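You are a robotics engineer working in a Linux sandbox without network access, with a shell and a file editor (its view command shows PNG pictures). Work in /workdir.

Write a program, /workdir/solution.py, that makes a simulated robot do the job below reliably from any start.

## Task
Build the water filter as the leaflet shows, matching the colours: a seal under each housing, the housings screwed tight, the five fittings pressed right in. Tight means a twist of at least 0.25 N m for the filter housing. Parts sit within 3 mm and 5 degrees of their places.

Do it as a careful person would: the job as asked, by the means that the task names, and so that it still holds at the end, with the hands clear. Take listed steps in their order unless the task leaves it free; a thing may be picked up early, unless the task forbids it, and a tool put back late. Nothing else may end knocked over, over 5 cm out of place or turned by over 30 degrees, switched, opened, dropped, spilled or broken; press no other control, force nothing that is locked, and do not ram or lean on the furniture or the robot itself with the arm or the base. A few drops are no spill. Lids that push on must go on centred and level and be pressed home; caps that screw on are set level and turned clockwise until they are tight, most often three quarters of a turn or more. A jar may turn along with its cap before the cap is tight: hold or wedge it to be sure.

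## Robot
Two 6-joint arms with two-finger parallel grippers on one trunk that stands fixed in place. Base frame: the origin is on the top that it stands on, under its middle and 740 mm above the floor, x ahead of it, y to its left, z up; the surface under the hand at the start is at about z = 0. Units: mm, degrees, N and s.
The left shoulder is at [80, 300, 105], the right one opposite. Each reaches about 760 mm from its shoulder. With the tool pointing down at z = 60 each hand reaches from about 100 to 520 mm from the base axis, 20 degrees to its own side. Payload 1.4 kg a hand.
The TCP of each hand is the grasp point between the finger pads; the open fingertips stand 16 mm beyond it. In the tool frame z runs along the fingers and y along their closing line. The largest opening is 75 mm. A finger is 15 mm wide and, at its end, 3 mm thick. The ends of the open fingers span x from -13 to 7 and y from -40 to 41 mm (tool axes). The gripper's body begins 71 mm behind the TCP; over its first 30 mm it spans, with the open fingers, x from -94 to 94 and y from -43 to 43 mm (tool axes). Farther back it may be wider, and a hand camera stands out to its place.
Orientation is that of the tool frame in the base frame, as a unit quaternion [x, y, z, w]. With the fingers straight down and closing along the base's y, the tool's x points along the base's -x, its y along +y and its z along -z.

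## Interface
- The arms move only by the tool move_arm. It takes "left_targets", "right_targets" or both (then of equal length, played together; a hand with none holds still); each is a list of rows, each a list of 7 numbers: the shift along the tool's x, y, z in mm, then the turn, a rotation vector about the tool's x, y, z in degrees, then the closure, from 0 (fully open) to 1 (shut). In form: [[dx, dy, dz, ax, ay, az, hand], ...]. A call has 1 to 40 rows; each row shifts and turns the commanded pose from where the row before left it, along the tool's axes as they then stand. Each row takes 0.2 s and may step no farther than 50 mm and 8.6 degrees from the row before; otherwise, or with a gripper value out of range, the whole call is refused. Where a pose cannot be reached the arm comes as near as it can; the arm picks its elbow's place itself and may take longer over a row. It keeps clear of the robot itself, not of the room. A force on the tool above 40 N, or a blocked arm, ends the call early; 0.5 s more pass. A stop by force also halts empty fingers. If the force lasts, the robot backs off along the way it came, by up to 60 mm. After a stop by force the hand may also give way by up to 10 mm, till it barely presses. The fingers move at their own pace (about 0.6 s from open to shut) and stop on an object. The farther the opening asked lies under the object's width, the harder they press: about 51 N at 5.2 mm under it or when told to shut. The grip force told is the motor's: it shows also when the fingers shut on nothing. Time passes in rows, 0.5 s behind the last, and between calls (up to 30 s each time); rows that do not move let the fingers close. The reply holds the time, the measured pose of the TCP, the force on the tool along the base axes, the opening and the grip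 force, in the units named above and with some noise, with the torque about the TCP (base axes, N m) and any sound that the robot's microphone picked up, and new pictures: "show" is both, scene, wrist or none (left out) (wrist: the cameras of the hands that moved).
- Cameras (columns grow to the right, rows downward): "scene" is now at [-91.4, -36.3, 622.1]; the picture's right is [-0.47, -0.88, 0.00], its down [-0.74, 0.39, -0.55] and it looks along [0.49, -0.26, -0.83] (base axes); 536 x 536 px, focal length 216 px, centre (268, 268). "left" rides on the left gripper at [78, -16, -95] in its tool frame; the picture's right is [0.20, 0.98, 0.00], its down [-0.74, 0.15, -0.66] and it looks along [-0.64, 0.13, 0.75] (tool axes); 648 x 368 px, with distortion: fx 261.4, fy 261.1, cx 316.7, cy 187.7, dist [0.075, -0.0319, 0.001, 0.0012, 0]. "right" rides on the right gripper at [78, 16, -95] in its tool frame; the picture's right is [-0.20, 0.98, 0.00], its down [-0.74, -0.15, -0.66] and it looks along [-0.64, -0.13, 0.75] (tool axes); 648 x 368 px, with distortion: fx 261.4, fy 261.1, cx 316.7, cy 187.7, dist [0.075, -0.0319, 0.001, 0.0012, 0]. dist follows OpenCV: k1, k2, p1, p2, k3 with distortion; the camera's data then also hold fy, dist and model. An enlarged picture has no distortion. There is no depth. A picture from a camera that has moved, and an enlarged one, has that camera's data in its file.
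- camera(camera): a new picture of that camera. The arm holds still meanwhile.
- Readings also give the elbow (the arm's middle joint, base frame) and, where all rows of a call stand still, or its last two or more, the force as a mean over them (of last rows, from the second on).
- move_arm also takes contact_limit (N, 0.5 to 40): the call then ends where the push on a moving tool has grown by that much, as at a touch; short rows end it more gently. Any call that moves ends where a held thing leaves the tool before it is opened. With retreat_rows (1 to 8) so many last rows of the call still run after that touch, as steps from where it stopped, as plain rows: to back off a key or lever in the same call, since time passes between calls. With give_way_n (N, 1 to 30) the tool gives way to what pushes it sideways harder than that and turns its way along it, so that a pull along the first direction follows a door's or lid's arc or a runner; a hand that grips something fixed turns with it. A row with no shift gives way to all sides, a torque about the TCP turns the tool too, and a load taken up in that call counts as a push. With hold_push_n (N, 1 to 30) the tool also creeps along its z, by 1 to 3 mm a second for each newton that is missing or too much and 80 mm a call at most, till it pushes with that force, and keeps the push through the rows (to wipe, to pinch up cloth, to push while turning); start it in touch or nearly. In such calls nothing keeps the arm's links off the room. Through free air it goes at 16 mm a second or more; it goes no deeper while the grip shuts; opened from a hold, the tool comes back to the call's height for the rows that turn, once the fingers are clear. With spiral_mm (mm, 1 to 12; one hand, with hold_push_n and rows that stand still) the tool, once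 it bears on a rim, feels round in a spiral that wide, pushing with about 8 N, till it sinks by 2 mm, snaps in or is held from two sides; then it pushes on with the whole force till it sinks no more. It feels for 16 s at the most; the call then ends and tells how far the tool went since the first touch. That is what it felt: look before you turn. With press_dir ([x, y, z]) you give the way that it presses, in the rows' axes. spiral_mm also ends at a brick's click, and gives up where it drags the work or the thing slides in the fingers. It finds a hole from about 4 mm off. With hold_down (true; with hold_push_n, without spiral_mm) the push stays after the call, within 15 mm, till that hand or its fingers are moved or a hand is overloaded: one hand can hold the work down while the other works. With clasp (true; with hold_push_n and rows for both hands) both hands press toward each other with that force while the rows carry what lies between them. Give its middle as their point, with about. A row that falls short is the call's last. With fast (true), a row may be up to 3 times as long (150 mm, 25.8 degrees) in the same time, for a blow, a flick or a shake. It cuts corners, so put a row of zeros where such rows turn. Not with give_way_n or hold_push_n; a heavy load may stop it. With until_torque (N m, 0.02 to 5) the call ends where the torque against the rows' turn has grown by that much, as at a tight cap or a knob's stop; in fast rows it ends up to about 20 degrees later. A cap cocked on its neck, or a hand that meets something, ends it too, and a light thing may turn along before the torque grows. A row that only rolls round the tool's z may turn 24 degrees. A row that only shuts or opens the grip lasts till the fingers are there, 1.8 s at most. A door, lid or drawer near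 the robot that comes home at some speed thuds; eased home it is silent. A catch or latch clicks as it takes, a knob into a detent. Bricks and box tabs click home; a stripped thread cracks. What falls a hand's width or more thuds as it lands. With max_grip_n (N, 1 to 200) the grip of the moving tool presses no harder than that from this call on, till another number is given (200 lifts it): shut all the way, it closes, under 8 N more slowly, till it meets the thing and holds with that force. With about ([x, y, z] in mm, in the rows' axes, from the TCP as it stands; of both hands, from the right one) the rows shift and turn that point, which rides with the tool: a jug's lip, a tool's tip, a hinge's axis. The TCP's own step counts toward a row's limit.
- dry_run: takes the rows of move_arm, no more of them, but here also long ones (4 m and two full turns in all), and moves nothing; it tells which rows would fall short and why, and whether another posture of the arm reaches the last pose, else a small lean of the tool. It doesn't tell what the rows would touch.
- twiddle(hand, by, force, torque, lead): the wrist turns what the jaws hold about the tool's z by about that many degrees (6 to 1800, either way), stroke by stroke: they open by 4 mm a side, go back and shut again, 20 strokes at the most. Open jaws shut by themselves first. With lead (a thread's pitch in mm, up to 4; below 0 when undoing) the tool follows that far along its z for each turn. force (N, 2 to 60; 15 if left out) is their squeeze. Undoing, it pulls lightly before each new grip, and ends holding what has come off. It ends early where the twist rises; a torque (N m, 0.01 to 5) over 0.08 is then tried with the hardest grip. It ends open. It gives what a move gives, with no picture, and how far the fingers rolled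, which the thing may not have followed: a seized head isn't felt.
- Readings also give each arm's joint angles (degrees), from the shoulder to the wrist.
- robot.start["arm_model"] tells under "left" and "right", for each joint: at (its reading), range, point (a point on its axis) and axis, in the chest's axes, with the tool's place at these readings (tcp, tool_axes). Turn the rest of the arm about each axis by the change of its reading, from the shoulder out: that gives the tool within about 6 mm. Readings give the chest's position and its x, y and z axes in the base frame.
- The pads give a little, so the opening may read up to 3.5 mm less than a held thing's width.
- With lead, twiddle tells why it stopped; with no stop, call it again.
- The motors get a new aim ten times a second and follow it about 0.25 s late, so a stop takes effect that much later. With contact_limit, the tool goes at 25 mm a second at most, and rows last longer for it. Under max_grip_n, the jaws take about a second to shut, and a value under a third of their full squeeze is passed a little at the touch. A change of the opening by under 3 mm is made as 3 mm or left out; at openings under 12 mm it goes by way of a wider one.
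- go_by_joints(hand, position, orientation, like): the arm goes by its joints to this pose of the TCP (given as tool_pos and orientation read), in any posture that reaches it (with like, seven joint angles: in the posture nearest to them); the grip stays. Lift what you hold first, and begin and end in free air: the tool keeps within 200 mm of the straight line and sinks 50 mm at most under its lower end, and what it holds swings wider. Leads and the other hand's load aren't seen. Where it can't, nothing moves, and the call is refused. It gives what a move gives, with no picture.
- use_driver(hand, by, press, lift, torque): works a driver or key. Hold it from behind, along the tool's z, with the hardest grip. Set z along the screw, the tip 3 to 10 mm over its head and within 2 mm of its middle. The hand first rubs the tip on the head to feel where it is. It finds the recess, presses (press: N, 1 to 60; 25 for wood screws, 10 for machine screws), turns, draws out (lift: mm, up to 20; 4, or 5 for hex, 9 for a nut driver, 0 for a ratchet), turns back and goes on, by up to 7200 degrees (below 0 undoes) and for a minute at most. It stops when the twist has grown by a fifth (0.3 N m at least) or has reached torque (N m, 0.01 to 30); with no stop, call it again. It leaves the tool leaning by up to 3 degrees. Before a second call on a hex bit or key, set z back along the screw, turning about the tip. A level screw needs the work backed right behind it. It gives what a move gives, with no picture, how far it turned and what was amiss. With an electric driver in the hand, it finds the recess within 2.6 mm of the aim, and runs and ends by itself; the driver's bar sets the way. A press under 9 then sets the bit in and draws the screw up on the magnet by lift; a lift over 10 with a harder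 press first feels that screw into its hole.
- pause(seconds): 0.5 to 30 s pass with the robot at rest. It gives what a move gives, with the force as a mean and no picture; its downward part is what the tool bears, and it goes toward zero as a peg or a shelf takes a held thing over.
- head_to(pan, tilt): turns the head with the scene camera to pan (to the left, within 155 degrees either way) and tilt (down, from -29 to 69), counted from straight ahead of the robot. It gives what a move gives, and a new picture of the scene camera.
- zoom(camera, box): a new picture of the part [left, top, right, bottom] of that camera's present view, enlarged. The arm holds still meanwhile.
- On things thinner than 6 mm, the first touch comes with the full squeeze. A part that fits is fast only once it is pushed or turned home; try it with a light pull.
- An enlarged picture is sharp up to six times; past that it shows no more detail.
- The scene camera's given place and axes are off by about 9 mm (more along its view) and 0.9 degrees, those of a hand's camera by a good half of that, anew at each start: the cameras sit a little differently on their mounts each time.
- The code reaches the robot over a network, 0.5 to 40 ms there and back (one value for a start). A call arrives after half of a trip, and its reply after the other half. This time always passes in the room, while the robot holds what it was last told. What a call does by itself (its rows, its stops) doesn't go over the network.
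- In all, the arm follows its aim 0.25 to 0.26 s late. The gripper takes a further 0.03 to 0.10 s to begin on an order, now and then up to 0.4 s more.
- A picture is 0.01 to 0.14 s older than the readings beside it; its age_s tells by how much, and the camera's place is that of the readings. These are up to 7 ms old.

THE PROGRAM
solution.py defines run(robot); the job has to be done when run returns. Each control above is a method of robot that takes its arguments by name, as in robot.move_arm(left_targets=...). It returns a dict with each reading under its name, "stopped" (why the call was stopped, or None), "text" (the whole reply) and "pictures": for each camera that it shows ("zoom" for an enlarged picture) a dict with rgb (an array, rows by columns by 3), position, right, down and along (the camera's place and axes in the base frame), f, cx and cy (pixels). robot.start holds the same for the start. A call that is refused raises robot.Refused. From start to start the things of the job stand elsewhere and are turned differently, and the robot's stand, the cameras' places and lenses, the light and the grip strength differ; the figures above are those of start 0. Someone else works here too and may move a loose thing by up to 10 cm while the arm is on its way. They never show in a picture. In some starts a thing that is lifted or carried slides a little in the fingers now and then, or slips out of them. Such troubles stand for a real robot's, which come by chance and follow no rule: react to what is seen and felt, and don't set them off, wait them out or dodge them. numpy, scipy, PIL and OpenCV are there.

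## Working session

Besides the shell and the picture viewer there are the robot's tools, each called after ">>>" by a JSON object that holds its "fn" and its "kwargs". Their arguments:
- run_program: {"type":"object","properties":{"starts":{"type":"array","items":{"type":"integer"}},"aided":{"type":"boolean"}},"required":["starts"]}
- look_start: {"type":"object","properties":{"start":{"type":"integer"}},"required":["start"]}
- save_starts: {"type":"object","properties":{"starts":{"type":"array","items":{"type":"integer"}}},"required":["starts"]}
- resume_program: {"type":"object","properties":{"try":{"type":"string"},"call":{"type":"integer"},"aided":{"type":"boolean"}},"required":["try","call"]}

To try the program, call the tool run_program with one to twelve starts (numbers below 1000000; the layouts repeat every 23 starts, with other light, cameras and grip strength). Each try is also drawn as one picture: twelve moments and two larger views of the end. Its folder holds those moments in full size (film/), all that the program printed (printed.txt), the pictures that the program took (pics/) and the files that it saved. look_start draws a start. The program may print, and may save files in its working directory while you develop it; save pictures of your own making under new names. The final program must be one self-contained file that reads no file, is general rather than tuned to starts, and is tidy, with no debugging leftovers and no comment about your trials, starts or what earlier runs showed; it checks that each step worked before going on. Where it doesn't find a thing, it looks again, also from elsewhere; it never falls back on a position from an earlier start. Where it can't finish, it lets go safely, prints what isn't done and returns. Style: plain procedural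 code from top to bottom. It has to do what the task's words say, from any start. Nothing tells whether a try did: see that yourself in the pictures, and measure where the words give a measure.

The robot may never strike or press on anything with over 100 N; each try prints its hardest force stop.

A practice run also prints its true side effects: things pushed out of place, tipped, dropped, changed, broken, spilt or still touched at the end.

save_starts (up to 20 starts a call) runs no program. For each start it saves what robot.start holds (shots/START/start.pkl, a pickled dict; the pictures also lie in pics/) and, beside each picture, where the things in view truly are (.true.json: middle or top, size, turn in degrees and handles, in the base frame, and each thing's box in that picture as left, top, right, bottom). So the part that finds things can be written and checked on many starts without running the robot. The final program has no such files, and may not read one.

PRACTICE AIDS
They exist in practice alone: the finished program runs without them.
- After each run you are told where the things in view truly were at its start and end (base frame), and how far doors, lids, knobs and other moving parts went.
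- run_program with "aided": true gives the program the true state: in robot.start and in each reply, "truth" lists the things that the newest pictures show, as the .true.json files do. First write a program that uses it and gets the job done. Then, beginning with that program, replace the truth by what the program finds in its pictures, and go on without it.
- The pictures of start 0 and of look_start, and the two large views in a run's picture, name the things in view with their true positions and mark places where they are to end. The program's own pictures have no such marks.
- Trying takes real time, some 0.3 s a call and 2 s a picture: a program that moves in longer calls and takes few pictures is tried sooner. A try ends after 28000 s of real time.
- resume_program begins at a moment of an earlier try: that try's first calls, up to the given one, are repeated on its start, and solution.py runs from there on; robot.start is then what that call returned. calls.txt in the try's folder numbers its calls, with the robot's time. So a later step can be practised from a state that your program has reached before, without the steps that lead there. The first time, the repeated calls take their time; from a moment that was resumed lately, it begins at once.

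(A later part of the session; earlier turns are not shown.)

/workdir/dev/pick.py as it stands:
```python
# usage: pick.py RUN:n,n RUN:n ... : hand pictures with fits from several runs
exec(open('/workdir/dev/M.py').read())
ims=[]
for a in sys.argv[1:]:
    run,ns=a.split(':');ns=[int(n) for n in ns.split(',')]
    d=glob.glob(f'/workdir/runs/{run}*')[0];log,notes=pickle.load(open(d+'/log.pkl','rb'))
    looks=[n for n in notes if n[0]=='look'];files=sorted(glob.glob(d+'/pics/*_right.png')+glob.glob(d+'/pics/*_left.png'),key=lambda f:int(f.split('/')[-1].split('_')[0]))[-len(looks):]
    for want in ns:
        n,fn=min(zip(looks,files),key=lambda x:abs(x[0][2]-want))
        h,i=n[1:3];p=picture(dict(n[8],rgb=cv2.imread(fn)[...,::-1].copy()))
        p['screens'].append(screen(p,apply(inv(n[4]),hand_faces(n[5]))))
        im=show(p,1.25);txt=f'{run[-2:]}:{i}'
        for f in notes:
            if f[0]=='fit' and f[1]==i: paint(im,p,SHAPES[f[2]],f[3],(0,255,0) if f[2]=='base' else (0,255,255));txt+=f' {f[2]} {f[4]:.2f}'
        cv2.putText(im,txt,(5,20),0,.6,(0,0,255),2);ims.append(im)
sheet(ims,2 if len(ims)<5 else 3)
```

```bash
cd /workdir && python dev/pick.py 046_start31:52,54,64,407,410,437 && cat dev/tt.py | head -30 && sed -n '/^def gauge/,/^def /p' src/b_shapes.py; grep -n "gauge" src/b_shapes.py
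```

```text
# trace with the truth merged in: tt.py RUN from to kind[,kind] [drop-regex]
import sys,glob,pickle,re,numpy as np
run,a,b,kinds=sys.argv[1],int(sys.argv[2]),int(sys.argv[3]),sys.argv[4].split(',');drop=sys.argv[5] if len(sys.argv)>5 else 'XXXX'
d=glob.glob('/workdir/runs/'+run+'*')[0];log,notes=pickle.load(open(d+'/log.pkl','rb'))
NAME={'base':'filter base','seal':'seal ring','yellow':'sediment cartridge','black':'carbon cartridge','orange':'resin cartridge','housing':'filter housing','elbow':'inlet elbow','gauge':'pressure gauge','bung':'drain bung','knob':'tap knob','spout':'swan spout','rack':'rack','board':'seal board'}
ev=[];last={}
for i,l in enumerate(log):
    for t in (l[2].get('truth') or []) if l else []:
        for k in kinds:
            if NAME[k] in t['name']:
                v=np.array(t['centre'])
                seen=last.setdefault(k,[])
                if not any(np.abs(v-w).max()<2.5 for w in seen[-(4 if k in('seal','housing') else 1):]):
                    seen.append(v);ev.append((i+1,f"   TRUE {i+1} {k} {v.round().astype(int)} yaw {t['yaw']:.0f} tilt {t.get('tilt')} z {t.get('foot_top_z')}"))
n=0;out=[]
for l in open(d+'/trace.txt'):
    m=re.search(r' (\d+)[ \n]',l)
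    if m and not l.startswith('Setback'): n=int(m.group(1))
    if a<=n<=b and not re.search(r'^   at \d+ \[.[a-z]|^  turn|^== .* held|'+drop,l): out.append((n,re.sub(' +',' ',l.rstrip()[:170]).replace('[ ','[').replace(' ]',']')))
for _,l in sorted(out+[e for e in ev if a<=e[0]<=b],key=lambda e:e[0]): print(l)
128:    [('elbow', 'blue', 5.05), ('gauge', 'black', 4.65), ('bung', 'red', 6.), ('knob', 'green', 3.75), ('spout', 'grey', 6.9)])}
173:    'gauge': shape(
```

View /tmp/a.png

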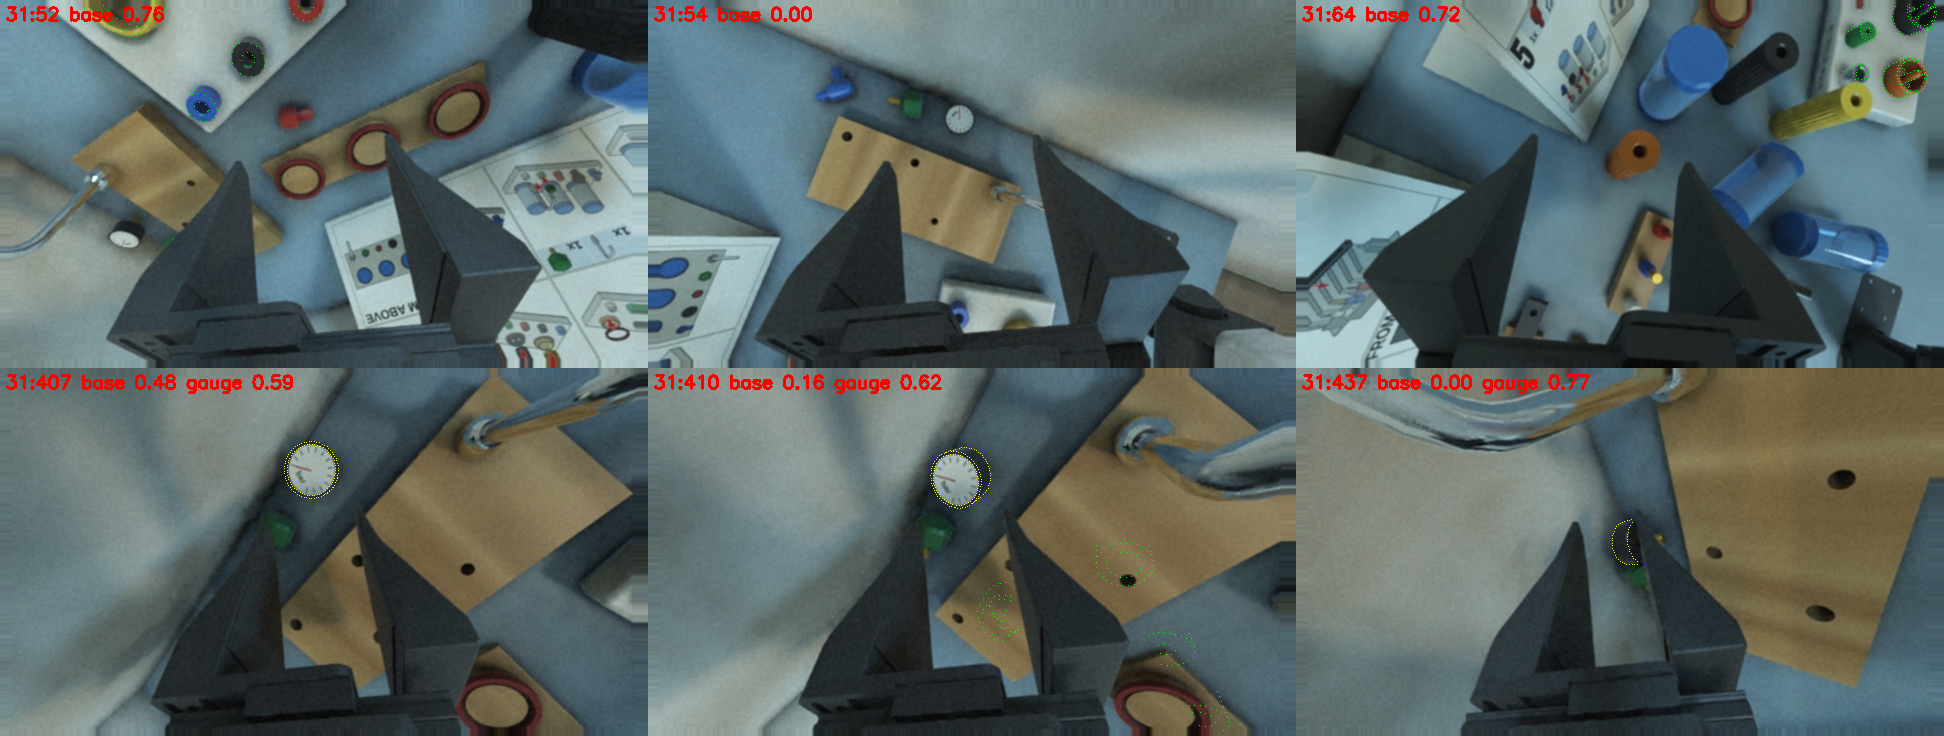

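```bash
cd /workdir && cat > dev/picks.py <<'E'
import glob,re,sys,collections
rows=[]
for d in sorted(sum([glob.glob(f'/workdir/runs/{b}*') for b in sys.argv[1:]],[])):
    try: L=open(d+'/trace.txt').read().split('\n')
    except: continue
    plan=None
    for i,l in enumerate(L):
        m=re.match(r'PLAN (\d+) (\w+) ([\d.]+) (\w+) (.*)',l)
        if m: plan=m
        if l.startswith('  grip') and plan:
            out='ok'
            for l2 in L[i+1:]:
                if l2.startswith('PLAN') or l2.startswith('== ') and 'mounted' in l2: break
                if l2.startswith('DROP'): break
                if l2.startswith('Setback'):
                    out='miss' if 'missed' in l2 or 'come along' in l2 else 'slip' if 'slip' in l2 or 'left the tool' in l2 else 'ok'; break
            rows.append((d[-11:],int(plan[1]),plan[2],float(plan[3]),'odd' in plan[5],out))
for odd in (False,True):
    for kinds in (('seal',),('yellow','black','orange'),('housing',),('bung',),('gauge',),('elbow',),('knob',),('spout',)):
        s=''
        for lo,hi in ((0,10),(10,20),(20,35),(35,999)):
            c=collections.Counter(r[5] for r in rows if r[4]==odd and r[2] in kinds and lo<=r[3]<hi)
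            s+=f"  {lo:2}-: {c['ok']:3}/{c['miss']:2}/{c['slip']:2}"
        print('odd' if odd else 'std',f'{kinds[0]:8}',s)
E
python dev/picks.py 04; cat dev/reseen.py | head -30; cat dev/hard.py | head -40
```

```text
std seal        0-:  18/ 5/ 2  10-:   0/ 0/ 0  20-:   0/ 1/ 0  35-:   0/ 3/ 1
std yellow      0-:  90/ 0/ 1  10-:   0/ 0/ 0  20-:   1/ 0/ 0  35-:   0/ 0/ 0
std housing     0-: 171/ 0/ 1  10-:  30/ 1/ 1  20-:   0/ 0/ 1  35-:   3/ 0/ 0
std bung        0-:  13/ 0/ 0  10-:  31/ 3/ 0  20-:   3/ 1/ 0  35-:   1/ 0/ 0
std gauge       0-:  20/ 0/ 0  10-:  12/ 0/ 0  20-:   0/ 0/ 0  35-:   0/ 0/ 0
std elbow       0-:   2/ 0/ 0  10-:  22/ 0/ 0  20-:  21/ 0/ 0  35-:  17/ 0/ 0
std knob        0-:  15/ 0/ 0  10-:   8/ 0/ 0  20-:   0/ 0/ 0  35-:   0/ 0/ 0
std spout       0-:  13/ 0/ 0  10-:   6/ 0/ 1  20-:   1/ 0/ 0  35-:  16/ 0/ 0
odd seal        0-:   0/ 0/ 0  10-:   0/ 0/ 0  20-:   0/ 0/ 0  35-:   1/ 0/ 0
odd yellow      0-:   0/ 0/ 0  10-:   5/ 4/ 0  20-:   0/ 0/ 0  35-:   0/ 0/ 0
odd housing     0-:   0/ 0/ 0  10-:   4/ 0/ 0  20-:   0/ 0/ 0  35-:   0/ 0/ 0
odd bung        0-:   0/ 0/ 0  10-:   6/ 3/ 1  20-:   5/10/ 1  35-:   2/ 3/ 0
odd gauge       0-:   0/ 0/ 0  10-:   3/ 1/ 0  20-:   4/ 2/ 1  35-:   2/ 4/ 0
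odd elbow       0-:   0/ 0/ 0  10-:   5/ 0/ 0  20-:  17/ 4/ 1  35-:  15/11/ 1
odd knob        0-:   0/ 0/ 0  10-:   2/ 3/ 0  20-:   6/ 0/ 0  35-:   1/ 8/ 0
odd spout       0-:   0/ 0/ 0  10-:   0/ 0/ 0  20-:   0/ 0/ 0  35-:   0/ 0/ 0
# re-runs the candidates for a kind on recorded pictures: reseen.py RUN:kind:n,n ...
exec(open('/workdir/dev/M.py').read());cv2.setNumThreads(1)
ims=[]
for a in sys.argv[1:]:
    run,kind,ns=a.split(':');ns=[int(n) for n in ns.split(',')]
    d=glob.glob(f'/workdir/runs/{run}*')[0];log,notes=pickle.load(open(d+'/log.pkl','rb'))
    looks=[n for n in notes if n[0]=='look'];files=sorted(glob.glob(d+'/pics/*_right.png')+glob.glob(d+'/pics/*_left.png'),key=lambda f:int(f.split('/')[-1].split('_')[0]))[-len(looks):]
    for want in ns:
        n,fn=min(zip(looks,files),key=lambda x:abs(x[0][2]-want));at_clean(run,n[2])
        p=picture(dict(n[8],rgb=cv2.imread(fn)[...,::-1].copy()));p['pose']=n[3];faces=apply(inv(n[4]),hand_faces(n[5]));p['screens'].append(screen(p,faces))
        for uv in pixel(p, faces[faces[..., 2].min(1) > 5]): cv2.fillConvexPoly(p['known'], np.round(uv).astype(np.int32), 1)
        p['known'] &= p['label'] == COLOURS.index('black')
        now.things=[t for t in now.things if t.pose is not None and (t.kind!=kind or t.seat)]
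        for t in now.things: account_for(p,t.kind,t.pose)
        account_for(p,'base',now.base);now.hints=[(kind,n[3][:3,3]*[1,1,0],110)];t0=time.time();txt='';allf=[]
        for fits in candidates(kind,p,n[3][:3,3],420):
            fits=[f for f in best_first(fits) if plausible(kind,f[1])];allf+=fits
            txt+=' | '+' '.join('%.2f'%s+str(apply(T,SHAPES[kind]['centre']).round().astype(int))+'%.2f'%T[2,2] for s,T in fits[:2])
        print(run[-2:],n[2],'%.1fs'%(time.time()-t0),txt.replace('  ',' '))
        if allf:
            s,T=best_first(allf)[0];im=crop(p,SHAPES[kind],inv(p['pose'])@T,240,pad=2);cv2.putText(im,f'{run[-2:]}:{n[2]} {s:.2f}',(5,20),0,.6,(0,0,255),2);ims.append(im)
if ims: sheet(ims,min(len(ims),7))
# plans for things as a recorded picture shows them: hard.py RUN:kind:n ...
exec(open('/workdir/dev/M.py').read());cv2.setNumThreads(1)
def picture_at(run,want,kind):
    d=glob.glob(f'/workdir/runs/{run}*')[0];log,notes=pickle.load(open(d+'/log.pkl','rb'))
    looks=[n for n in notes if n[0]=='look'];files=sorted(glob.glob(d+'/pics/*_right.png')+glob.glob(d+'/pics/*_left.png'),key=lambda f:int(f.split('/')[-1].split('_')[0]))[-len(looks):]
    n,fn=min(zip(looks,files),key=lambda x:abs(x[0][2]-want));at_clean(run,n[2])
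    p=picture(dict(n[8],rgb=cv2.imread(fn)[...,::-1].copy()));p['pose']=n[3];faces=apply(inv(n[4]),hand_faces(n[5]));p['screens'].append(screen(p,faces))
    for uv in pixel(p, faces[faces[..., 2].min(1) > 5]): cv2.fillConvexPoly(p['known'], np.round(uv).astype(np.int32), 1)
    p['known'] &= p['label'] == COLOURS.index('black')
    for a in now.arms.values(): a.held=None
    now.things=[t for t in now.things if t.pose is not None and (t.kind!=kind or t.seat)]
    for t in now.things: account_for(p,t.kind,t.pose)
    account_for(p,'base',now.base);now.hints=[(kind,n[3][:3,3]*[1,1,0],110)]
    return p
def trial(th):
    seat=seat_for(th.kind,SOCKETS[th.kind][1] if th.kind in SOCKETS else th.kind if th.kind in NECKS else next((s.colour for s in now.seats if s.kind==th.kind and not s.sits),'black'))
    for k in range(4):
        t0=time.time();plan=plan_fetch([th],seat);tell(plan)
        if not plan or plan.place is None: break
        arm=now.arms[plan.hand];arm.held,arm.in_hand,arm.grasp,arm.opening=th,inv(plan.grasp.tool),plan.grasp,plan.grasp.width;th.pose=None
        options=[(plan.hand,[present_grasp(plan.hand)],np.zeros(1))]
        lay=plan_relay(th,seat,options,RELAY_COST+2,SHAPES[th.kind]['rests'][:2]);hung=False
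        if not lay or lay.cost>2*HANGING_COST:
            c,pose=hanging(th.kind,present_grasp(plan.hand));lay=plan_relay(th,seat,options,50,[pose]) or lay;hung=round(c,1)
        print('      lay',lay and (round(lay.cost,1),'hung',hung,lay.place[:3,3].round(),lay.place[2,:3]),'%.0fs'%(time.time()-t0))
        arm.held=None
        if not lay: break
        R=spun(th.kind,SHAPES[th.kind]['rests']).reshape(-1,4,4);r=R[(R[:,2,:3]@lay.place[2,:3]).argmax()]
        T=lay.place@twist([0,0,0,*unit(np.cross(r[2,:3],lay.place[2,:3]))*angle_between(r[2,:3],lay.place[2,:3])])
        th.pose=raised(T,-apply(T,SHAPES[th.kind]['corners'])[:,2].min())
if __name__=='__main__' and len(sys.argv)>1 and ':' in sys.argv[1]:
  for a in sys.argv[1:]:
    run,kind,n=a.split(':');p=picture_at(run,int(n),kind)
    fits=best_first([f for fits in candidates(kind,p,p['pose'][:3,3],420) for f in fits if plausible(kind,f[1])])
    th=SimpleNamespace(kind=kind,pose=fits[0][1],seat=None,doubtful=False,trouble=dict.fromkeys(SIDE,0));now.things.append(th)
    print(a,'%.2f'%fits[0][0],middle(th),th.pose[:3,2]);trial(th)
```

```bash
cd /workdir && sed -n 95,204p src/b_shapes.py; sed -n '/^def detect/,$p' src/c_vision.py
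```

```text
    tilt, spin = np.radians(angles).reshape(-1, 2).T
    poses = turn(1, tilt) @ turn(2, spin)
    return raised(poses, -(poses[:, 2, :3] @ m['corners'].T).min(1))


def shape(pieces, solids, keys, anchor, least, grain, rests, grips=(), is_round=True):
    """A kind of thing. Its z axis points up when it is mounted, from its lowest point.

    It is sought as a patch of a key colour, of at least that area, round its anchor, in steps of grain.
    rests are the ways it can lie, as (tilt, spin) in degrees; it is laid down in one of the first two.
    Where it leans on something, it is sought in the poses of leans.
    """
    m = mesh(*pieces)
    points = np.concatenate([m['start'] + k / 6 * (m['end'] - m['start']) for k in range(7)])
    m.update(solids=solids, keys=[COLOURS.index(key) for key in keys.split()], anchor=np.array(anchor, float),
             least=least, grain=grain, grips=grips, round=is_round, centre=np.array([0, 0, points[:, 2].max() / 2]),
             reach=size(np.ptp(points, axis=0)) / 2, dots=points[np.unique(points // 12, axis=0, return_index=True)[1]],
             fine=points[np.unique(points // 4, axis=0, return_index=True)[1]],
             corners=np.unique(m['start'].round(2), axis=0))
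    leans = ([(tilt, 0) for tilt in range(20, 180, 23)] if is_round else
             [(tilt + more, spin + twisted) for tilt, spin in rests for more, twisted in ((-25, 0), (25, 0), (0, -45), (0, 45))])
    m.update(rests=lying(m, rests), leans=lying(m, leans))
    return m


def cartridge(colour):
    profile = [(5.6, 0), (18.1, 0), (18.1, 8), (17.6, 8.1), (17.6, 86.9), (18.1, 87), (18.1, 95), (5.6, 95), (5.6, 0)]
    return shape([lathe(profile, colour, sides=32)], [can(18, 0, 95)], colour, (0, 0, 60), 600, 5, [(0, 0), (90, 0)],
                 across(36, (50,), (0,), spare=20) + across(36, (66, 82), (0,), spare=20, cost=.3))


NECKS = {colour: shift(87 * (k - 1), 30.5, 0) for k, colour in enumerate(['yellow', 'black', 'orange'])}
SOCKETS = {name: (shift(54 * (k - 2), -45.45, 0), colour, bore) for k, (name, colour, bore) in enumerate(
    [('elbow', 'blue', 5.05), ('gauge', 'black', 4.65), ('bung', 'red', 6.), ('knob', 'green', 3.75), ('spout', 'grey', 6.9)])}
DECK, NECK_TOP, SPIGOT_TOP, SOCKET_TOP, RACK_TOP = 30., 44.8, 53., 47.8, 24.
RACK_HOLES = [(-84.3, -30.2, 7.), (-30, 25, 4.), (15, -29.5, 4.7), (50, 25, 6.3), (95, -29.5, 5.3)]
NOZZLE = shift(0, 0, 31) @ turn(0, 90 * DEG)
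BEND = np.linspace(0, np.pi / 2, 7)
SWAN = np.r_[[(0, 0, 40.5)], np.c_[0 * BEND, 26.2 * np.cos(BEND) - 26.2, 105.1 + 26.2 * np.sin(BEND)],
             np.c_[0 * BEND, -45.3 - 14.6 * np.sin(BEND), 116.7 + 14.6 * np.cos(BEND)], [(0, -59.9, 101.3)]]

SHAPES = {
    'base': shape(
        [lathe([(19.5, DECK), (22.7, DECK), (22.7, NECK_TOP), (19.5, NECK_TOP), (19.5, DECK)], colour, T, 32)
         for colour, T in NECKS.items()]
        + [lathe([(4.95, DECK), (4.95, 50), (3, SPIGOT_TOP), (0, SPIGOT_TOP)], colour, T, 16) for colour, T in NECKS.items()]
        + [lathe([(11.45, DECK), (11.45, SOCKET_TOP), (bore, SOCKET_TOP), (bore, DECK)], colour, T)
           for T, colour, bore in SOCKETS.values()],
        [box((-135, -68, 0), (135, 68, DECK))] + [can(22.7, 0, NECK_TOP, T) for T in NECKS.values()]
        + [can(5, 0, SPIGOT_TOP, T) for T in NECKS.values()] + [can(11.5, 0, SOCKET_TOP, T) for T, _, _ in SOCKETS.values()],
        'red', (0, -45.45, 42), 150, 3.5, [], is_round=False),
    'rack': shape(
        [block((-112, -47.3, 0), (112, 47.3, RACK_TOP), 'wood')]
        + [lathe([(r + more, 0), (r * more, 0)], colour, shift(x, y, RACK_TOP), 16)
           for x, y, r in RACK_HOLES[1:] for more, colour in ((1, 'wood'), (0, 'hole'))],
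        [box((-112, -47.3, 0), (112, 47.3, RACK_TOP))], 'wood', (0, 0, RACK_TOP), 7000, 11, [(0, 0)], is_round=False),
    'board': shape([block((-120, -33, 0), (120, 33, 5), 'wood')],
                   [box((-120, -33, 0), (120, 33, 5))] + [can(26, 0, 16, shift(x, 0, 0)) for x in (-87, 0, 87)],
                   'wood', (0, 0, 5), 3000, 11, [(0, 0)], is_round=False),
    'seal': shape(
        [lathe([(26.3 + 2.5 * np.sin(a), 2.5 - 2.6 * np.cos(a)) for a in np.arange(.5, 9) * np.pi / 4], 'red', sides=32)], [can(29, 0, 5)],
        'red', (0, 0, 5), 150, 2.2, [(0, 0)],
        [grip for lean in range(-30, 31, 10) for aside in (26, -26) for grip in across(
            4.7, (2 + abs(lean) / 8.5,), (16,), aside=aside, spare=13, leans=(lean,), cost=abs(lean) / 2.5 - 1)]),
    'yellow': cartridge('yellow'), 'black': cartridge('black'), 'orange': cartridge('orange'),
    'housing': shape(
        [lathe([(24.1, 14), (24.1, 0), (28.4, 0), (28.4, 14), (27.8, 14.1)], 'blue', sides=32),
         lathe([(27.8, 14.1), (27.8, 92)], 'clear', sides=32),
         lathe([(27.8, 92), (27.8, 103), (24.7, 106), (0, 106)], 'blue', sides=32),
         lathe([(0, 92), (24.1, 92), (24.1, 14)], 'clear', sides=32)],
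        [can(28.3, 0, 106)], 'blue', (0, 0, 99), 350, 6, [(0, 0), (90, 0), (180, 0)],
        across(56, (50, 70), (0,), spare=19) + across(56, (36, 90), (0,), spare=19, cost=.5)),
    'elbow': shape(
        [lathe(stem(4.75) + [(8.9, 15), (8.9, 36.6), (5.9, 41), (0, 41)], 'blue'),
         lathe([(6.3, 0), (6.3, 23.2), (5.4, 24.2), (0, 24.2)], 'blue', NOZZLE)],
        [can(4.75, 0, 15), can(9, 15, 41), can(6.3, 0, 24.2, NOZZLE)], 'blue', (0, 0, 29), 120, 2.5, [(90, 0), (90, 180)],
        across(33, (31,), (6, 10, 12.5), (0,), -7.6) + across(33, (31,), (6, 10, 12.5), (180,), 7.6)
        + across(18, (28,), (2, 8), (90, 270)), False),
    'gauge': shape(
        [lathe(stem(4.25) + [(6, 15), (6, 21)], 'brass'), lathe([(6, 21), (17, 21), (17, 37), (15.3, 37)], 'black', sides=32),
         lathe([(15.3, 37), (0, 37)], 'dial', sides=32)],
        [can(5, 0, 21), can(17, 21, 37)], 'black white', (0, 0, 27), 100, 2.5, [(0, 0), (90, 0), (58, 0), (180, 0)],
        across(34, (29, 32), (3, 8, 11))),
    'bung': shape(
        [lathe(stem(5.45) + [(10, 15), (10, 29.5), (7.5, 32), (0, 32)], 'red')],
        [can(5.5, 0, 15), can(10.3, 15, 32)], 'red', (0, 0, 22), 100, 2.5, [(90, 0), (0, 0), (72, 0), (180, 0)],
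        across(20.5, (22, 25), (6, 10, 12.5))),
    'knob': shape(
        [lathe(stem(3.3), 'brass'), lathe([(3.3, 15), (8.9, 15), (8.9, 21), (0, 21)], 'green'),
         lathe([(0, 21), (15, 21), (15, 34.3), (12.1, 38), (0, 38)], 'green', sides=6)],
        [can(3.3, 0, 15), can(9, 15, 21), can(15, 21, 38)], 'green', (0, 0, 29), 150, 3,
        [(90, 30), (60, 0), (90, 0), (60, 30), (180, 0)],
        across(28, (28,), (3, 7, 11))),
    'spout': shape(
        [lathe(stem(6.5) + [(10, 15), (10, 36), (6.3, 40.5), (0, 40.5)], 'chrome'), tube(SWAN, 4.7, 'chrome')],
        [can(6.5, 0, 15), can(10, 15, 40), can(5, 34, 115), box((-5, -65, 118), (5, -5, 136)), can(5, 101, 125, shift(0, -60, 0))],
        'chrome', (0, 0, 25), 500, 4, [(93, 0), (93, 180)],
        across(20, (29,), (8,), range(0, 360, 15), spare=22, leans=range(-90, 91, 10))
        + across(20, (27,), (11, 13), (0, 180), spare=22, leans=range(-80, 81, 10), cost=1)
        + [grip for height in (56, 72) for grip in across(9.4, (height,), (3,), range(0, 360, 15), 0, 26, range(-90, 91, 15), height / 6 - 9)]
        + across(9.4, (56, 72, 88), (11.5,), (0, 180), 0, 20, (*range(-90, -49, 10), *range(50, 91, 10)), 3)
        + across(9.4, (85, 100), (3,), (90, 270), 0, 26, range(-90, 91, 10), 8), False),
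}
SHAPES['base'].update(rests=np.eye(4)[None], enough=.18)
WHOLE_BASE = dict(SHAPES['base'], **mesh(slab((-135, -67.7, 5.5), (135, 68.4, DECK + .3), 4.2, 'grey'),
                                         (SHAPES['base']['faces'], SHAPES['base']['colour'])))
WHOLE_BASE['enough'] = .25
SHAPES['housing']['rough'] = .5
SHAPES['seal']['leans'] = SHAPES['seal']['leans'][:4]
SHAPES['spout']['centre'] = np.array([0, 0, 25.])
def detect(kind, p, near, within, rests, tries=8, play=(.5, .5)):
    """Likely poses of a thing in a picture, with their scores, the best first; play is that of its height and its tilt."""
    m, found, tried = SHAPES[kind], [], []
    guesses = [(fit + .12 * (rank == 0), T) for key in m['keys'] for uv in patches(m, key, p, near, within) for rest in rests
               for rank, (fit, T) in enumerate(coarse_fits(m, p, uv, rest)) if fit > .25]
    for _, T in best_first(guesses):
        close = [S for S in tried if size(apply(S, m['centre']) - apply(T, m['centre'])) < m['reach'] * .6]
        if len(tried) < tries and len(close) < 3 + len(rests) and all(size(untwist(inv(S) @ T)[3:]) > 25 * DEG for S in close):
            tried.append(T)
            found.append(settle(kind, T, p, m['grain'] * np.array([2.2, 1.5, 1, .6, .3]), (50, 50, *play, play[1], 90)))
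    return best_first(found)
```

```bash
cd /workdir && cat dev/M.py | head -50; python dev/reseen.py 046_start31:gauge:52,54,64,407 2>&1 | tail; sed -n '/^def patches/,/^def detect/p' src/c_vision.py
```

```text
import sys,zlib,traceback,glob,pickle,time,json;sys.path.insert(0,'/workdir')
for _f in sorted(glob.glob('/workdir/src/*.py')): exec(compile(open(_f).read(),_f,'exec'))
from mont import mont
np.set_printoptions(precision=2,suppress=True,linewidth=200)
def runlog(d): return pickle.load(open(d+'/log.pkl','rb'))
def runpic(d,L,i,cam):
    p=dict(L[i][2]['pictures'][cam]);f=f'{d}/pics/{i:03d}_{cam}.png';p['rgb']=cv2.imread(f)[...,::-1].copy();return p
def old_survey(d):
    L=runlog(d);sc=runpic(d,L,2,'scene');n=[i for i,l in enumerate(L) if l[0]=='camera'][0]
    big=cv2.resize(sc['rgb'],None,fx=4,fy=4,interpolation=cv2.INTER_CUBIC)
    for i in range(3,n):
        u,v=L[i][1]['box'][:2];t=runpic(d,L,i,'zoom')['rgb'];o=big[4*v:4*v+536,4*u:4*u+536];o[:]=np.clip(t*(o.mean((0,1))/t.mean((0,1))),0,255)
    b=np.array([L[i][1]['box'] for i in range(3,n)])*4;u,v=b[:,:2].min(0);U,V=b[:,2:].max(0)
    return dict(sc,rgb=big[v:V,u:U].copy(),f=sc['f']*4,cx=sc['cx']*4-u,cy=sc['cy']*4-v),L[n][2]['truth']
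SURV=sorted(glob.glob('/workdir/runs/00[89]_start*'))
KIND={'filter base':'base','seal ring':'seal','sediment cartridge':'yellow','carbon cartridge':'black','resin cartridge':'orange','filter housing':'housing','inlet elbow':'elbow','pressure gauge':'gauge','drain bung':'bung','tap knob':'knob','swan spout':'spout'}
def show(p,g=1.4): return np.clip(p['image'][...,::-1]*g,0,255).astype(np.uint8)
def paint(im,p,m,Tc,col=(0,255,255),z=1,screens=()):
    c=outline(m,Tc,p,600)
    for u in (pixel(p,apply(Tc,c['points']))+.5)*z-.5: cv2.circle(im,tuple(np.round(u).astype(int).tolist()),1 if z>1 else 0,col,-1)
def crop(p,m,Tc,n=260,screens=(),pad=1.4):
    uv=pixel(p,apply(Tc,m['faces'].reshape(-1,3)));w=min(np.ptp(uv,axis=0).max()*pad,700);c=(uv.min(0)+uv.max(0))/2;z=n/w
    A=np.array([[z,0,n/2-z*c[0]],[0,z,n/2-z*c[1]]]);im=cv2.warpAffine(show(p),A,(n,n),flags=cv2.INTER_CUBIC)
    for u in pixel(p,apply(Tc,outline(m,Tc,p,150)['points'])): cv2.circle(im,tuple(np.round(A@np.r_[u,1]).astype(int).tolist()),1,(0,255,255),-1)
    return im
PAL=np.array([(150,120,90),(255,255,255),(0,0,0),(0,0,220),(0,130,255),(0,230,230),(90,150,190),(0,170,0),(255,50,0),(255,200,120)],np.uint8)
def load(path):
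    vars(now).update(pickle.loads(zlib.decompress(open(path,'rb').read())));now.log=[];now.notes=[]
def looks_of(run):
    d=glob.glob(f'/workdir/runs/{run}*')[0];log,notes=pickle.load(open(d+'/log.pkl','rb'))
    looks=[n for n in notes if n[0]=='look'];files=sorted(glob.glob(d+'/pics/*_right.png')+glob.glob(d+'/pics/*_left.png'),key=lambda f:int(f.split('/')[-1].split('_')[0]))[-len(looks):]
    for n,fn in zip(looks,files):
        p=picture(dict(n[8],rgb=cv2.imread(fn)[...,::-1].copy()));p['screens'].append(screen(p,apply(inv(n[4]),hand_faces(n[5]))));p['pose']=n[3];p['n']=n[2];p['note']=n
        yield p
def sheet(ims,k):
    ims=list(ims);ims+=[ims[0]*0]*(-len(ims)%k);cv2.imwrite('/tmp/a.png',np.vstack([np.hstack(ims[i:i+k]) for i in range(0,len(ims),k)]))
def checkpoint(name=''): pass
def states(d): return sorted(glob.glob(d+'/state_*.pkl'),key=lambda f:int(f.split('_')[-1][:-4]))
def state_before(d,n):
    fs=states(d);ok=[f for f in fs if int(f.split('_')[-1][:-4])<=n];load(ok[-1] if ok else fs[0]);return (ok or fs)[-1 if ok else 0]
def at(run,n):
    d=glob.glob('/workdir/runs/'+run+'*')[0];f=state_before(d,n)
    log,notes=pickle.load(open(d+'/log.pkl','rb'))
    for l in log[max(0,n-40):n]:
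        if l: take_readings(l[2])
    for t in now.things: vars(t).setdefault('doubtful',False)
    for a in now.arms.values(): vars(a).setdefault('width',a.opening)
    vars(now).setdefault('failures',[]);now.log=[None]*n
    return f
def prepared_n(run):
31 52 26.7s  | 0.44[ 371 -411  18]1.00 0.14[ 270 -137  19]1.00 | 0.15[ 273 -166  41]0.51 0.13[ 206 -214  44]-0.01 | 0.46[ 372 -415  18]0.99 0.34[ 376 -425  15]0.68 | 
31 54 53.4s  | 0.39[ 367 -417  18]1.00 0.34[ 298 -375  17]0.00 | 0.48[  5 -276  40]0.53 0.44[ 305 -370  44]0.11 | 0.35[ 372 -422  18]0.93 0.34[ 426 -413  25]-0.80 | 0.44[  9 -276  46]0.71 0.40[  9 -270  53]-0.44
31 64 54.1s  | 0.61[353 50 17]0.00 0.50[372 80 17]0.00 | 0.61[368 72 44]0.00 0.30[385 98 44]0.00 | 0.43[371 78 17]0.03 0.41[364 86 14]0.48 | 0.32[385 95 48]-0.06 0.32[364 67 47]0.01
31 407 23.8s  | 0.36[ 366 -417  18]1.00 0.31[ 425 -422  13]0.53 | 0.33[ 276 -294  40]0.52 0.33[ 415 -412  45]-1.00 | 0.50[ 370 -420  13]0.98 0.50[ 373 -424  16]0.85 | 0.24[ 418 -414  43]0.56
def patches(m, key, p, near, within):
    """Groups of pixels where a thing's anchor may be, going by its colour."""
    mask = (p['busy'] > .6 if key == CHROME else (MATCH[key] == 1)[p['label']]) > p['known']
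    mask = cv2.morphologyEx(mask.astype(np.uint8), cv2.MORPH_OPEN, np.ones((8, 8) if key == CHROME else (3, 3), np.uint8))
    _, groups, stats, middles = cv2.connectedComponentsWithStats(mask)
    spots = on_plane(p, middles, m['anchor'][2] / 2)
    scales = p['f'] / np.maximum(apply(inv(p['pose']), spots)[:, 2], 30)
    areas = stats[1:, 4] / scales[1:] ** 2
    for k in np.nonzero((areas > m['least']) & (areas < 30 * m['reach'] ** 2))[0] + 1:
        v, u = np.nonzero(groups[stats[k, 1]:, stats[k, 0]:][:stats[k, 3], :stats[k, 2]] == k)
        area = np.zeros(stats[k, 3:1:-1], np.uint8)
        cv2.fillConvexPoly(area, cv2.convexHull(np.c_[u, v].astype(np.int32)), 1)
        step = max(1, int(m['grain'] * scales[k] * .8))
        uv = np.argwhere(area[::step, ::step])[:, ::-1] * step + stats[k, :2]
        uv = uv[size(on_plane(p, uv, m['anchor'][2] / 2)[:, :2] - near[:2]) < within + m['anchor'][2] / 2]
        for piece in np.array_split(uv, 1 + len(uv) // 800)[:4]:
            if len(piece):
                yield piece


def coarse_fits(m, p, uv, rest):
    """For each way that a thing in this rest may be turned: where among the pixels uv its anchor suits best, and how well."""
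    view, spots = inv(p['pose']), on_plane(p, uv, apply(rest, m['anchor'])[2])
    steps = 1 if m['round'] and abs(rest[2, 2]) > .99 else int(np.clip(m['reach'] * 3 / m['grain'], 18, 72))
    middle, fits = spots.mean(0), []
    moves = ((spots - middle) @ view[:3, :3].T)[:, None]
    for yaw in np.arange(steps) * 2 * np.pi / steps:
        T = turn(2, yaw) @ rest
        T = shift(*middle - apply(T, m['anchor'])) @ T
        c = outline(m, view @ T, p, 70)
        if c['rim'].sum() > 10:
            at = (apply(view @ T, c['points']) + moves).astype('f')
            edge, depth = pixel(p, at), c['normal'] * m['grain'] * .7 * p['f'] / at[0, 0, 2]
            inside, outside = (likeness(p, c['colour'], edge + k * depth) for k in (-1, 1))
            fit = np.maximum(inside * (1 - .7 * outside * c['rim']), .4 * labels(p, edge - depth, 'known')).mean(1)
            fits.append((fit.max(), shift(*spots[fit.argmax()] - middle) @ T))
    return best_first(fits)


def detect(kind, p, near, within, rests, tries=8, play=(.5, .5)):
```

```bash
cd /workdir && sed -n '1,/^def patches/p' src/c_vision.py; sed -n 1,12p src/b_shapes.py; sed -n '50,$p' dev/M.py
```

```text
# ---------------------------------------------------------------- pictures

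def camera_pose(raw):
    pose = shift(*raw['position'])
    pose[:3, :3] = Rotation.from_matrix(np.c_[raw['right'], raw['down'], raw['along']]).as_matrix()
    return pose


def picture(raw):
    """An undistorted picture with a colour label for each pixel; 'busy' marks edges and 'known' what has been accounted for."""
    rgb, f, centre = raw['rgb'], raw['f'], np.array([raw['cx'], raw['cy']]) - .5
    if 'dist' in raw:
        lens, ideal = (np.array([[f, 0, centre[0]], [0, fy, centre[1]], [0, 0, 1]]) for fy in (raw['fy'], f))
        maps = cv2.initUndistortRectifyMap(lens, np.array(raw['dist'], float), None, ideal, rgb.shape[1::-1], cv2.CV_32FC1)
        rgb = cv2.remap(rgb, *maps, cv2.INTER_CUBIC, borderMode=cv2.BORDER_REPLICATE)
    image = cv2.GaussianBlur(rgb.astype('f'), (0, 0), .7)
    log = np.log(cv2.GaussianBlur(image, (0, 0), .7) + 4)
    tint = np.dstack([log[..., 0] - log[..., 1], log[..., 2] - log[..., 1], log.max(2)])
    some, table = tint[::4, ::4].reshape(-1, 3), np.array([-.28, .11, 4.7], 'f')
    for _ in range(3):
        like = (size(some[:, :2] - table[:2]) < .1) & (some[:, 2] > 4.1)
        if like.mean() > .06:
            table = (np.median(some[like], 0) * 3 + [-.28, .11, 4.7]).astype('f') / 4
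    u, v, light = cv2.split(tint - table)
    label, best = np.zeros(u.shape, np.uint8), np.full(u.shape, np.inf, 'f')
    for k, (u0, v0, dark, bright) in enumerate(TINTS.values()):
        miss = (u - u0) ** 2 + (v - v0) ** 2 + (light - np.clip(light, dark, bright)) ** 2
        label[miss < best] = k
        best = np.minimum(best, miss)
    steep = np.sqrt((cv2.Sobel(image, -1, 1, 0) ** 2 + cv2.Sobel(image, -1, 0, 1) ** 2).sum(2)) / 8
    busy = cv2.GaussianBlur(np.clip((steep - 1.5 * np.median(steep)) / 3, 0, 1), (0, 0), 1)
    return dict(image=image, label=label, busy=busy, f=f, centre=centre, pose=camera_pose(raw),
                screens=[], known=np.zeros_like(label), shadow=np.zeros_like(label))


def pixel(p, points):
    return points[..., :2] / np.maximum(points[..., 2:], 1) * p['f'] + p['centre']


def labels(p, uv, layer='label'):
    flat = uv.reshape(len(uv), -1, 2).astype('f')
    return cv2.remap(p[layer], flat, None, cv2.INTER_NEAREST).reshape(uv.shape[:-1])


def in_view(p, uv, border=4):
    return ((uv > border) & (uv < np.array(p['label'].shape[::-1]) - 1 - border)).all(-1)


def on_plane(p, uv, z):
    """Where the rays through the pixels uv come down to the height z."""
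    ray = np.concatenate([(uv - p['centre']) / p['f'], np.ones(uv.shape[:-1] + (1,))], -1) @ p['pose'][:3, :3].T
    return p['pose'][:3, 3] + ray * (z - p['pose'][2, 3]) / np.minimum(ray[..., 2:], -1e-3)


def screen(p, faces):
    """Those of the faces, given in the camera's frame, that can hide something: their planes and boxes."""
    normal = np.cross(faces[:, 2] - faces[:, 0], faces[:, 3] - faces[:, 1])
    level = (normal * faces[:, 0]).sum(1)
    front = (level < 0) & (faces[..., 2].max(1) > 1)
    faces, uv = faces[front], pixel(p, faces[front])
    sides = np.cross(faces, np.roll(faces, -1, 1))
    return np.concatenate([normal[front, None], sides], 1), level[front], uv.min(1), uv.max(1)


def hidden(p, points, screens):
    """Which points, given in the camera's frame, lie behind one of the screens."""
    behind, uv, nearer = np.zeros(len(points), bool), pixel(p, points), points - .4 * unit(points)
    for planes, level, low, high in screens:
        near = (low < uv.max(0, initial=0)).all(1) & (high > uv.min(0, initial=9999)).all(1)
        if near.any():
            reach = (planes[near].reshape(-1, 3) @ nearer.T).reshape(near.sum(), 5, -1)
            behind |= ((reach[:, 0] < level[near, None]) & (reach[:, 1:].max(1) <= 0)).any(0)
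    return behind


def outline(m, T, p, count=220):
    """Points on the visible edges of mesh m at pose T in the camera's frame, with their outward normals."""
    facing = ((inv(T)[:3, 3] - m['faces'][:, 0]) * m['normal']).sum(1) > 0
    one, other = facing[m['one']], facing[m['other']]
    edge = np.nonzero((one != other) | (one & m['crease']))[0]
    a, b = apply(T, m['start'][edge]), apply(T, m['end'][edge])
    along = pixel(p, b) - pixel(p, a)
    ends = np.r_[0, np.cumsum(size(along) * (a[:, 2] > 15) * (b[:, 2] > 15) * in_view(p, pixel(p, (a + b) / 2), -300))]
    step = np.clip(ends[-1] / count, 2.5, 9 if count > 100 else 99)
    marks = np.arange(step / 2, ends[-1], step)
    k = np.searchsorted(ends, marks) - 1
    edge, points = edge[k], a[k] + ((marks - ends[k]) / (ends[k + 1] - ends[k]))[:, None] * (b - a)[k]
    normal = unit(along[k])[:, ::-1] * [-1, 1] * np.where(one[edge], 1, -1)[:, None]
    own = ~hidden(p, points, [screen(p, apply(T, m['faces'][facing]))])
    seen = own & in_view(p, pixel(p, points)) & ~hidden(p, points, p['screens'] if count > 100 else [])
    edge = edge[seen]
    return dict(points=apply(inv(T), points[seen]), normal=normal[seen], rim=(one != other)[edge], step=step,
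                colour=m['colour'][np.where(one, m['one'], m['other'])[edge]], share=seen.sum() / max(own.sum(), 1))


def likeness(p, colour, uv):
    """How well the pixels uv suit the colours; chrome is told by the many edges of what it mirrors."""
    return labels(p, uv, 'busy') if colour.min() == CHROME else MATCH[colour, labels(p, uv)]


def find_edges(p, uv, c, reaches):
    """For each point of an outline: the offset to the likeliest edge across it, within about its reach, and how sure that is."""
    reach = np.quantile(reaches, .75)
    h, chrome = max(.5, reach / 14), c['colour'].min() == CHROME
    s = np.arange(-reach - 2 * h, reach + 2.1 * h, h)
    line = (uv[:, None] + c['normal'][:, None] * s[:, None]).astype('f')
    aside = (c['normal'][:, None, ::-1] * [1, -1]).astype('f')
    values = sum(cv2.remap(p['image'], line + k * aside, None, cv2.INTER_LINEAR, borderMode=cv2.BORDER_REPLICATE) for k in (-1, 0, 1))
    slope = size(values[:, 2:] - values[:, :-2]) / (6 * h)
    depth = c['normal'][:, None] * (4 if chrome else max(2, reach / 5))
    inside, outside = (likeness(p, c['colour'][:, None], line[:, 2:-2] + k * depth) for k in (-1, 1))
    if chrome:
        fit = (.3 + inside) * (1.3 - outside) / np.sqrt(np.maximum(slope[:, 1:-1], 12))
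        inside = (.6 + .4 * inside) * (1 - .3 * outside)
    else:
        fit = (.12 + .88 * inside) * (1 - .4 * outside * c['rim'][:, None])
    peak = (slope[:, 1:-1] >= slope[:, :-2]) & (slope[:, 1:-1] > slope[:, 2:])
    best = (np.sqrt(slope[:, 1:-1]) * peak * fit * np.exp(-(s[2:-2] / reaches[:, None]) ** 2)).argmax(1)
    row = np.arange(len(best))
    before, at, after = (slope[row, best + k] for k in range(3))
    offset = s[best + 2] + h * np.clip(.5 * (before - after) / np.minimum(before - 2 * at + after, -1e-6), -1, 1)
    return offset, np.clip((at - 1.2) / 4, 0, 1) * peak[row, best] * (.2 + .8 * inside[row, best])


def belief(T, centre, spread, spins=False):
    """Information on a thing's own twist, from spreads (mm, degrees) along the axes that T is given in."""
    R = T[:3, :3]
    A = np.block([[R, R @ np.cross(np.eye(3), centre).T], [np.zeros((3, 3)), R]])
    A[:, 5] *= not spins
    A /= (np.array(spread) * [1, 1, 1, DEG, DEG, DEG])[:, None]
    return A.T @ A


def track(m, T, p, reaches, prior=np.zeros((6, 6)), believed=None):
    """Fits mesh m to the picture's edges, from pose T in the camera's frame; reaches are search widths in mm.

    Returns the pose, the share of the outline that was found, and the information on the pose.
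    """
    believed, score, info = T if believed is None else believed, 0., np.zeros((6, 6))
    for reach in reaches:
        c = outline(m, T, p)
        if len(c['points']) < 12:
            return T, 0., np.zeros((6, 6))
        points, normal = c['points'], c['normal']
        at = apply(T, points)
        scale = p['f'] / at[:, 2]
        offset, sure = find_edges(p, pixel(p, at), c, np.maximum(reach * scale, 2))
        target = (pixel(p, at) * normal).sum(1) + offset
        slack = np.maximum(.7, max(m['rough'], reach / 4) * scale)
        for _ in range(4):
            at = apply(T, points)
            miss = target - (pixel(p, at) * normal).sum(1)
            pull = np.c_[normal, -(normal * at[:, :2]).sum(1) / at[:, 2]] * p['f'] / at[:, 2:] @ T[:3, :3]
            J = np.c_[pull, np.cross(points, pull)]
            weight = sure / (1 + (miss / slack) ** 2) ** 2
            JW = J.T * weight * min(1, c['step'] / 4) / (1 + (.3 * scale) ** 2)
            info = JW @ J
            damping = np.diag([.02] * 3 + [100] * 3)
            T = T @ twist(np.linalg.solve(info + prior + damping, JW @ miss - prior @ untwist(inv(believed) @ T)))
        score = np.average(sure * np.exp(-(miss / slack / 1.5) ** 2), weights=1 + c['rim'])
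    return T, score * min(1, .4 + .6 * c['share'] / m['enough']), info


def settle(kind, T, p, reaches, spread=(50, 50, .5, 1, 1, 90)):
    """Fits a thing that rests near the pose T; poses are in the base frame."""
    m, view = SHAPES[kind], inv(p['pose'])
    T, score, _ = track(m, view @ T, p, reaches, belief(T, m['centre'], spread, m['round']))
    return score, p['pose'] @ T


def best_first(fits):
    return sorted(fits, key=lambda fit: -fit[0])


def agreement(p, kind, T):
    """How much of a thing at the pose T the picture would show, and which share of that has the thing's colour."""
    m, S = SHAPES[kind], inv(p['pose']) @ T
    points = apply(S, m['faces'].mean(1))
    uv = pixel(p, points)[None]
    facing = m['area'] * np.maximum(-(unit(points) * (m['normal'] @ S[:3, :3].T)).sum(1), 0)
    shown = facing * (in_view(p, uv) & (labels(p, uv, 'shadow') == 0))[0] * (points[:, 2] > 30) * ~hidden(p, points, p['screens'])
    return shown.sum() / facing.sum(), likeness(p, m['colour'], uv)[0] @ shown / max(shown.sum(), 1)


def patches(m, key, p, near, within):


# ---------------------------------------------------------------- the things of the job

# Colours as log(R/G), log(B/G) and a range of log brightness, all counted from the table's.
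TINTS = {'table': (0, 0, -.62, .6), 'white': (.17, -.15, -.3, 2), 'black': (.1, -.05, -4, -.7),
         'red': (.85, -.17, -2, 2), 'orange': (.68, -.74, -2, 2), 'yellow': (.24, -.86, -2, 2),
         'wood': (.39, -.49, -2, 2), 'green': (-.42, -.55, -2, 2), 'blue': (-.27, .36, -2, 2),
         'clear': (-.16, .17, -.5, 2)}
COLOURS = list(TINTS) + ['brass', 'grey', 'hole', 'dial', 'chrome']
CHROME = COLOURS.index('chrome')
LOOKS_LIKE = {'brass': dict(wood=1, yellow=1, orange=1), 'clear': dict(blue=1), 'blue': dict(clear=.4),
def prepared_n(run):
    d=glob.glob('/workdir/runs/'+run+'*')[0]
    return [int(l.split()[1]) for l in open(d+'/trace.txt') if l.startswith('==') and 'prepared' in l][0]
def at_clean(run,n):
    """the state before call n, with the room map as it was when the job was prepared"""
    at(run,prepared_n(run));map_room(now.scene);keep={k:getattr(now,k) for k in ('fields','unseen','wall','scene')}
    f=at(run,n);vars(now).update(keep);now.failures=[]
    for t in now.things: t.trouble=dict.fromkeys(SIDE,0)
    return f
def last_fit(run,n,kind):
    d=glob.glob('/workdir/runs/'+run+'*')[0];log,notes=pickle.load(open(d+'/log.pkl','rb'))
    f=[x for x in notes if x[0]=='fit' and x[2]==kind and x[1]<=n][-1];l=[x for x in notes if x[0]=='look' and x[2]==f[1]][0]
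    return l[3]@f[3]
def tell(plan): 
    print('   plan',plan and (round(plan.cost,1),plan.hand,'relay'*(plan.place is not None),'odd'*plan.grasp.odd,inv(plan.grasp.tool)[:3,2],inv(plan.grasp.tool)[:3,3]))
def mounted_till(run,kind):
    """the prepared state with everything before this kind mounted; gives its seat"""
    at_clean(run,prepared_n(run));plan_job()
    for seat in now.seats:
        if seat.kind==kind: return seat
        loose=[t for t in things_of(seat.kind) if not t.seat]
        th=loose[0] if loose else SimpleNamespace(kind=seat.kind,trouble=dict.fromkeys(SIDE,0),doubtful=False)
        if not loose: now.things.append(th)
        th.seat=seat;seat.thing=th;th.pose=now.base@seat.pose@shift(0,0,5*(seat.kind=='housing'))
ALL=[d.split('/')[-1] for d in sorted(glob.glob('/workdir/runs/04[35]_*')) if any('prepared' in l for l in open(d+'/trace.txt'))]
def angle_between(a, b): return np.arccos(np.clip((a * b).sum(-1), -1, 1))
```

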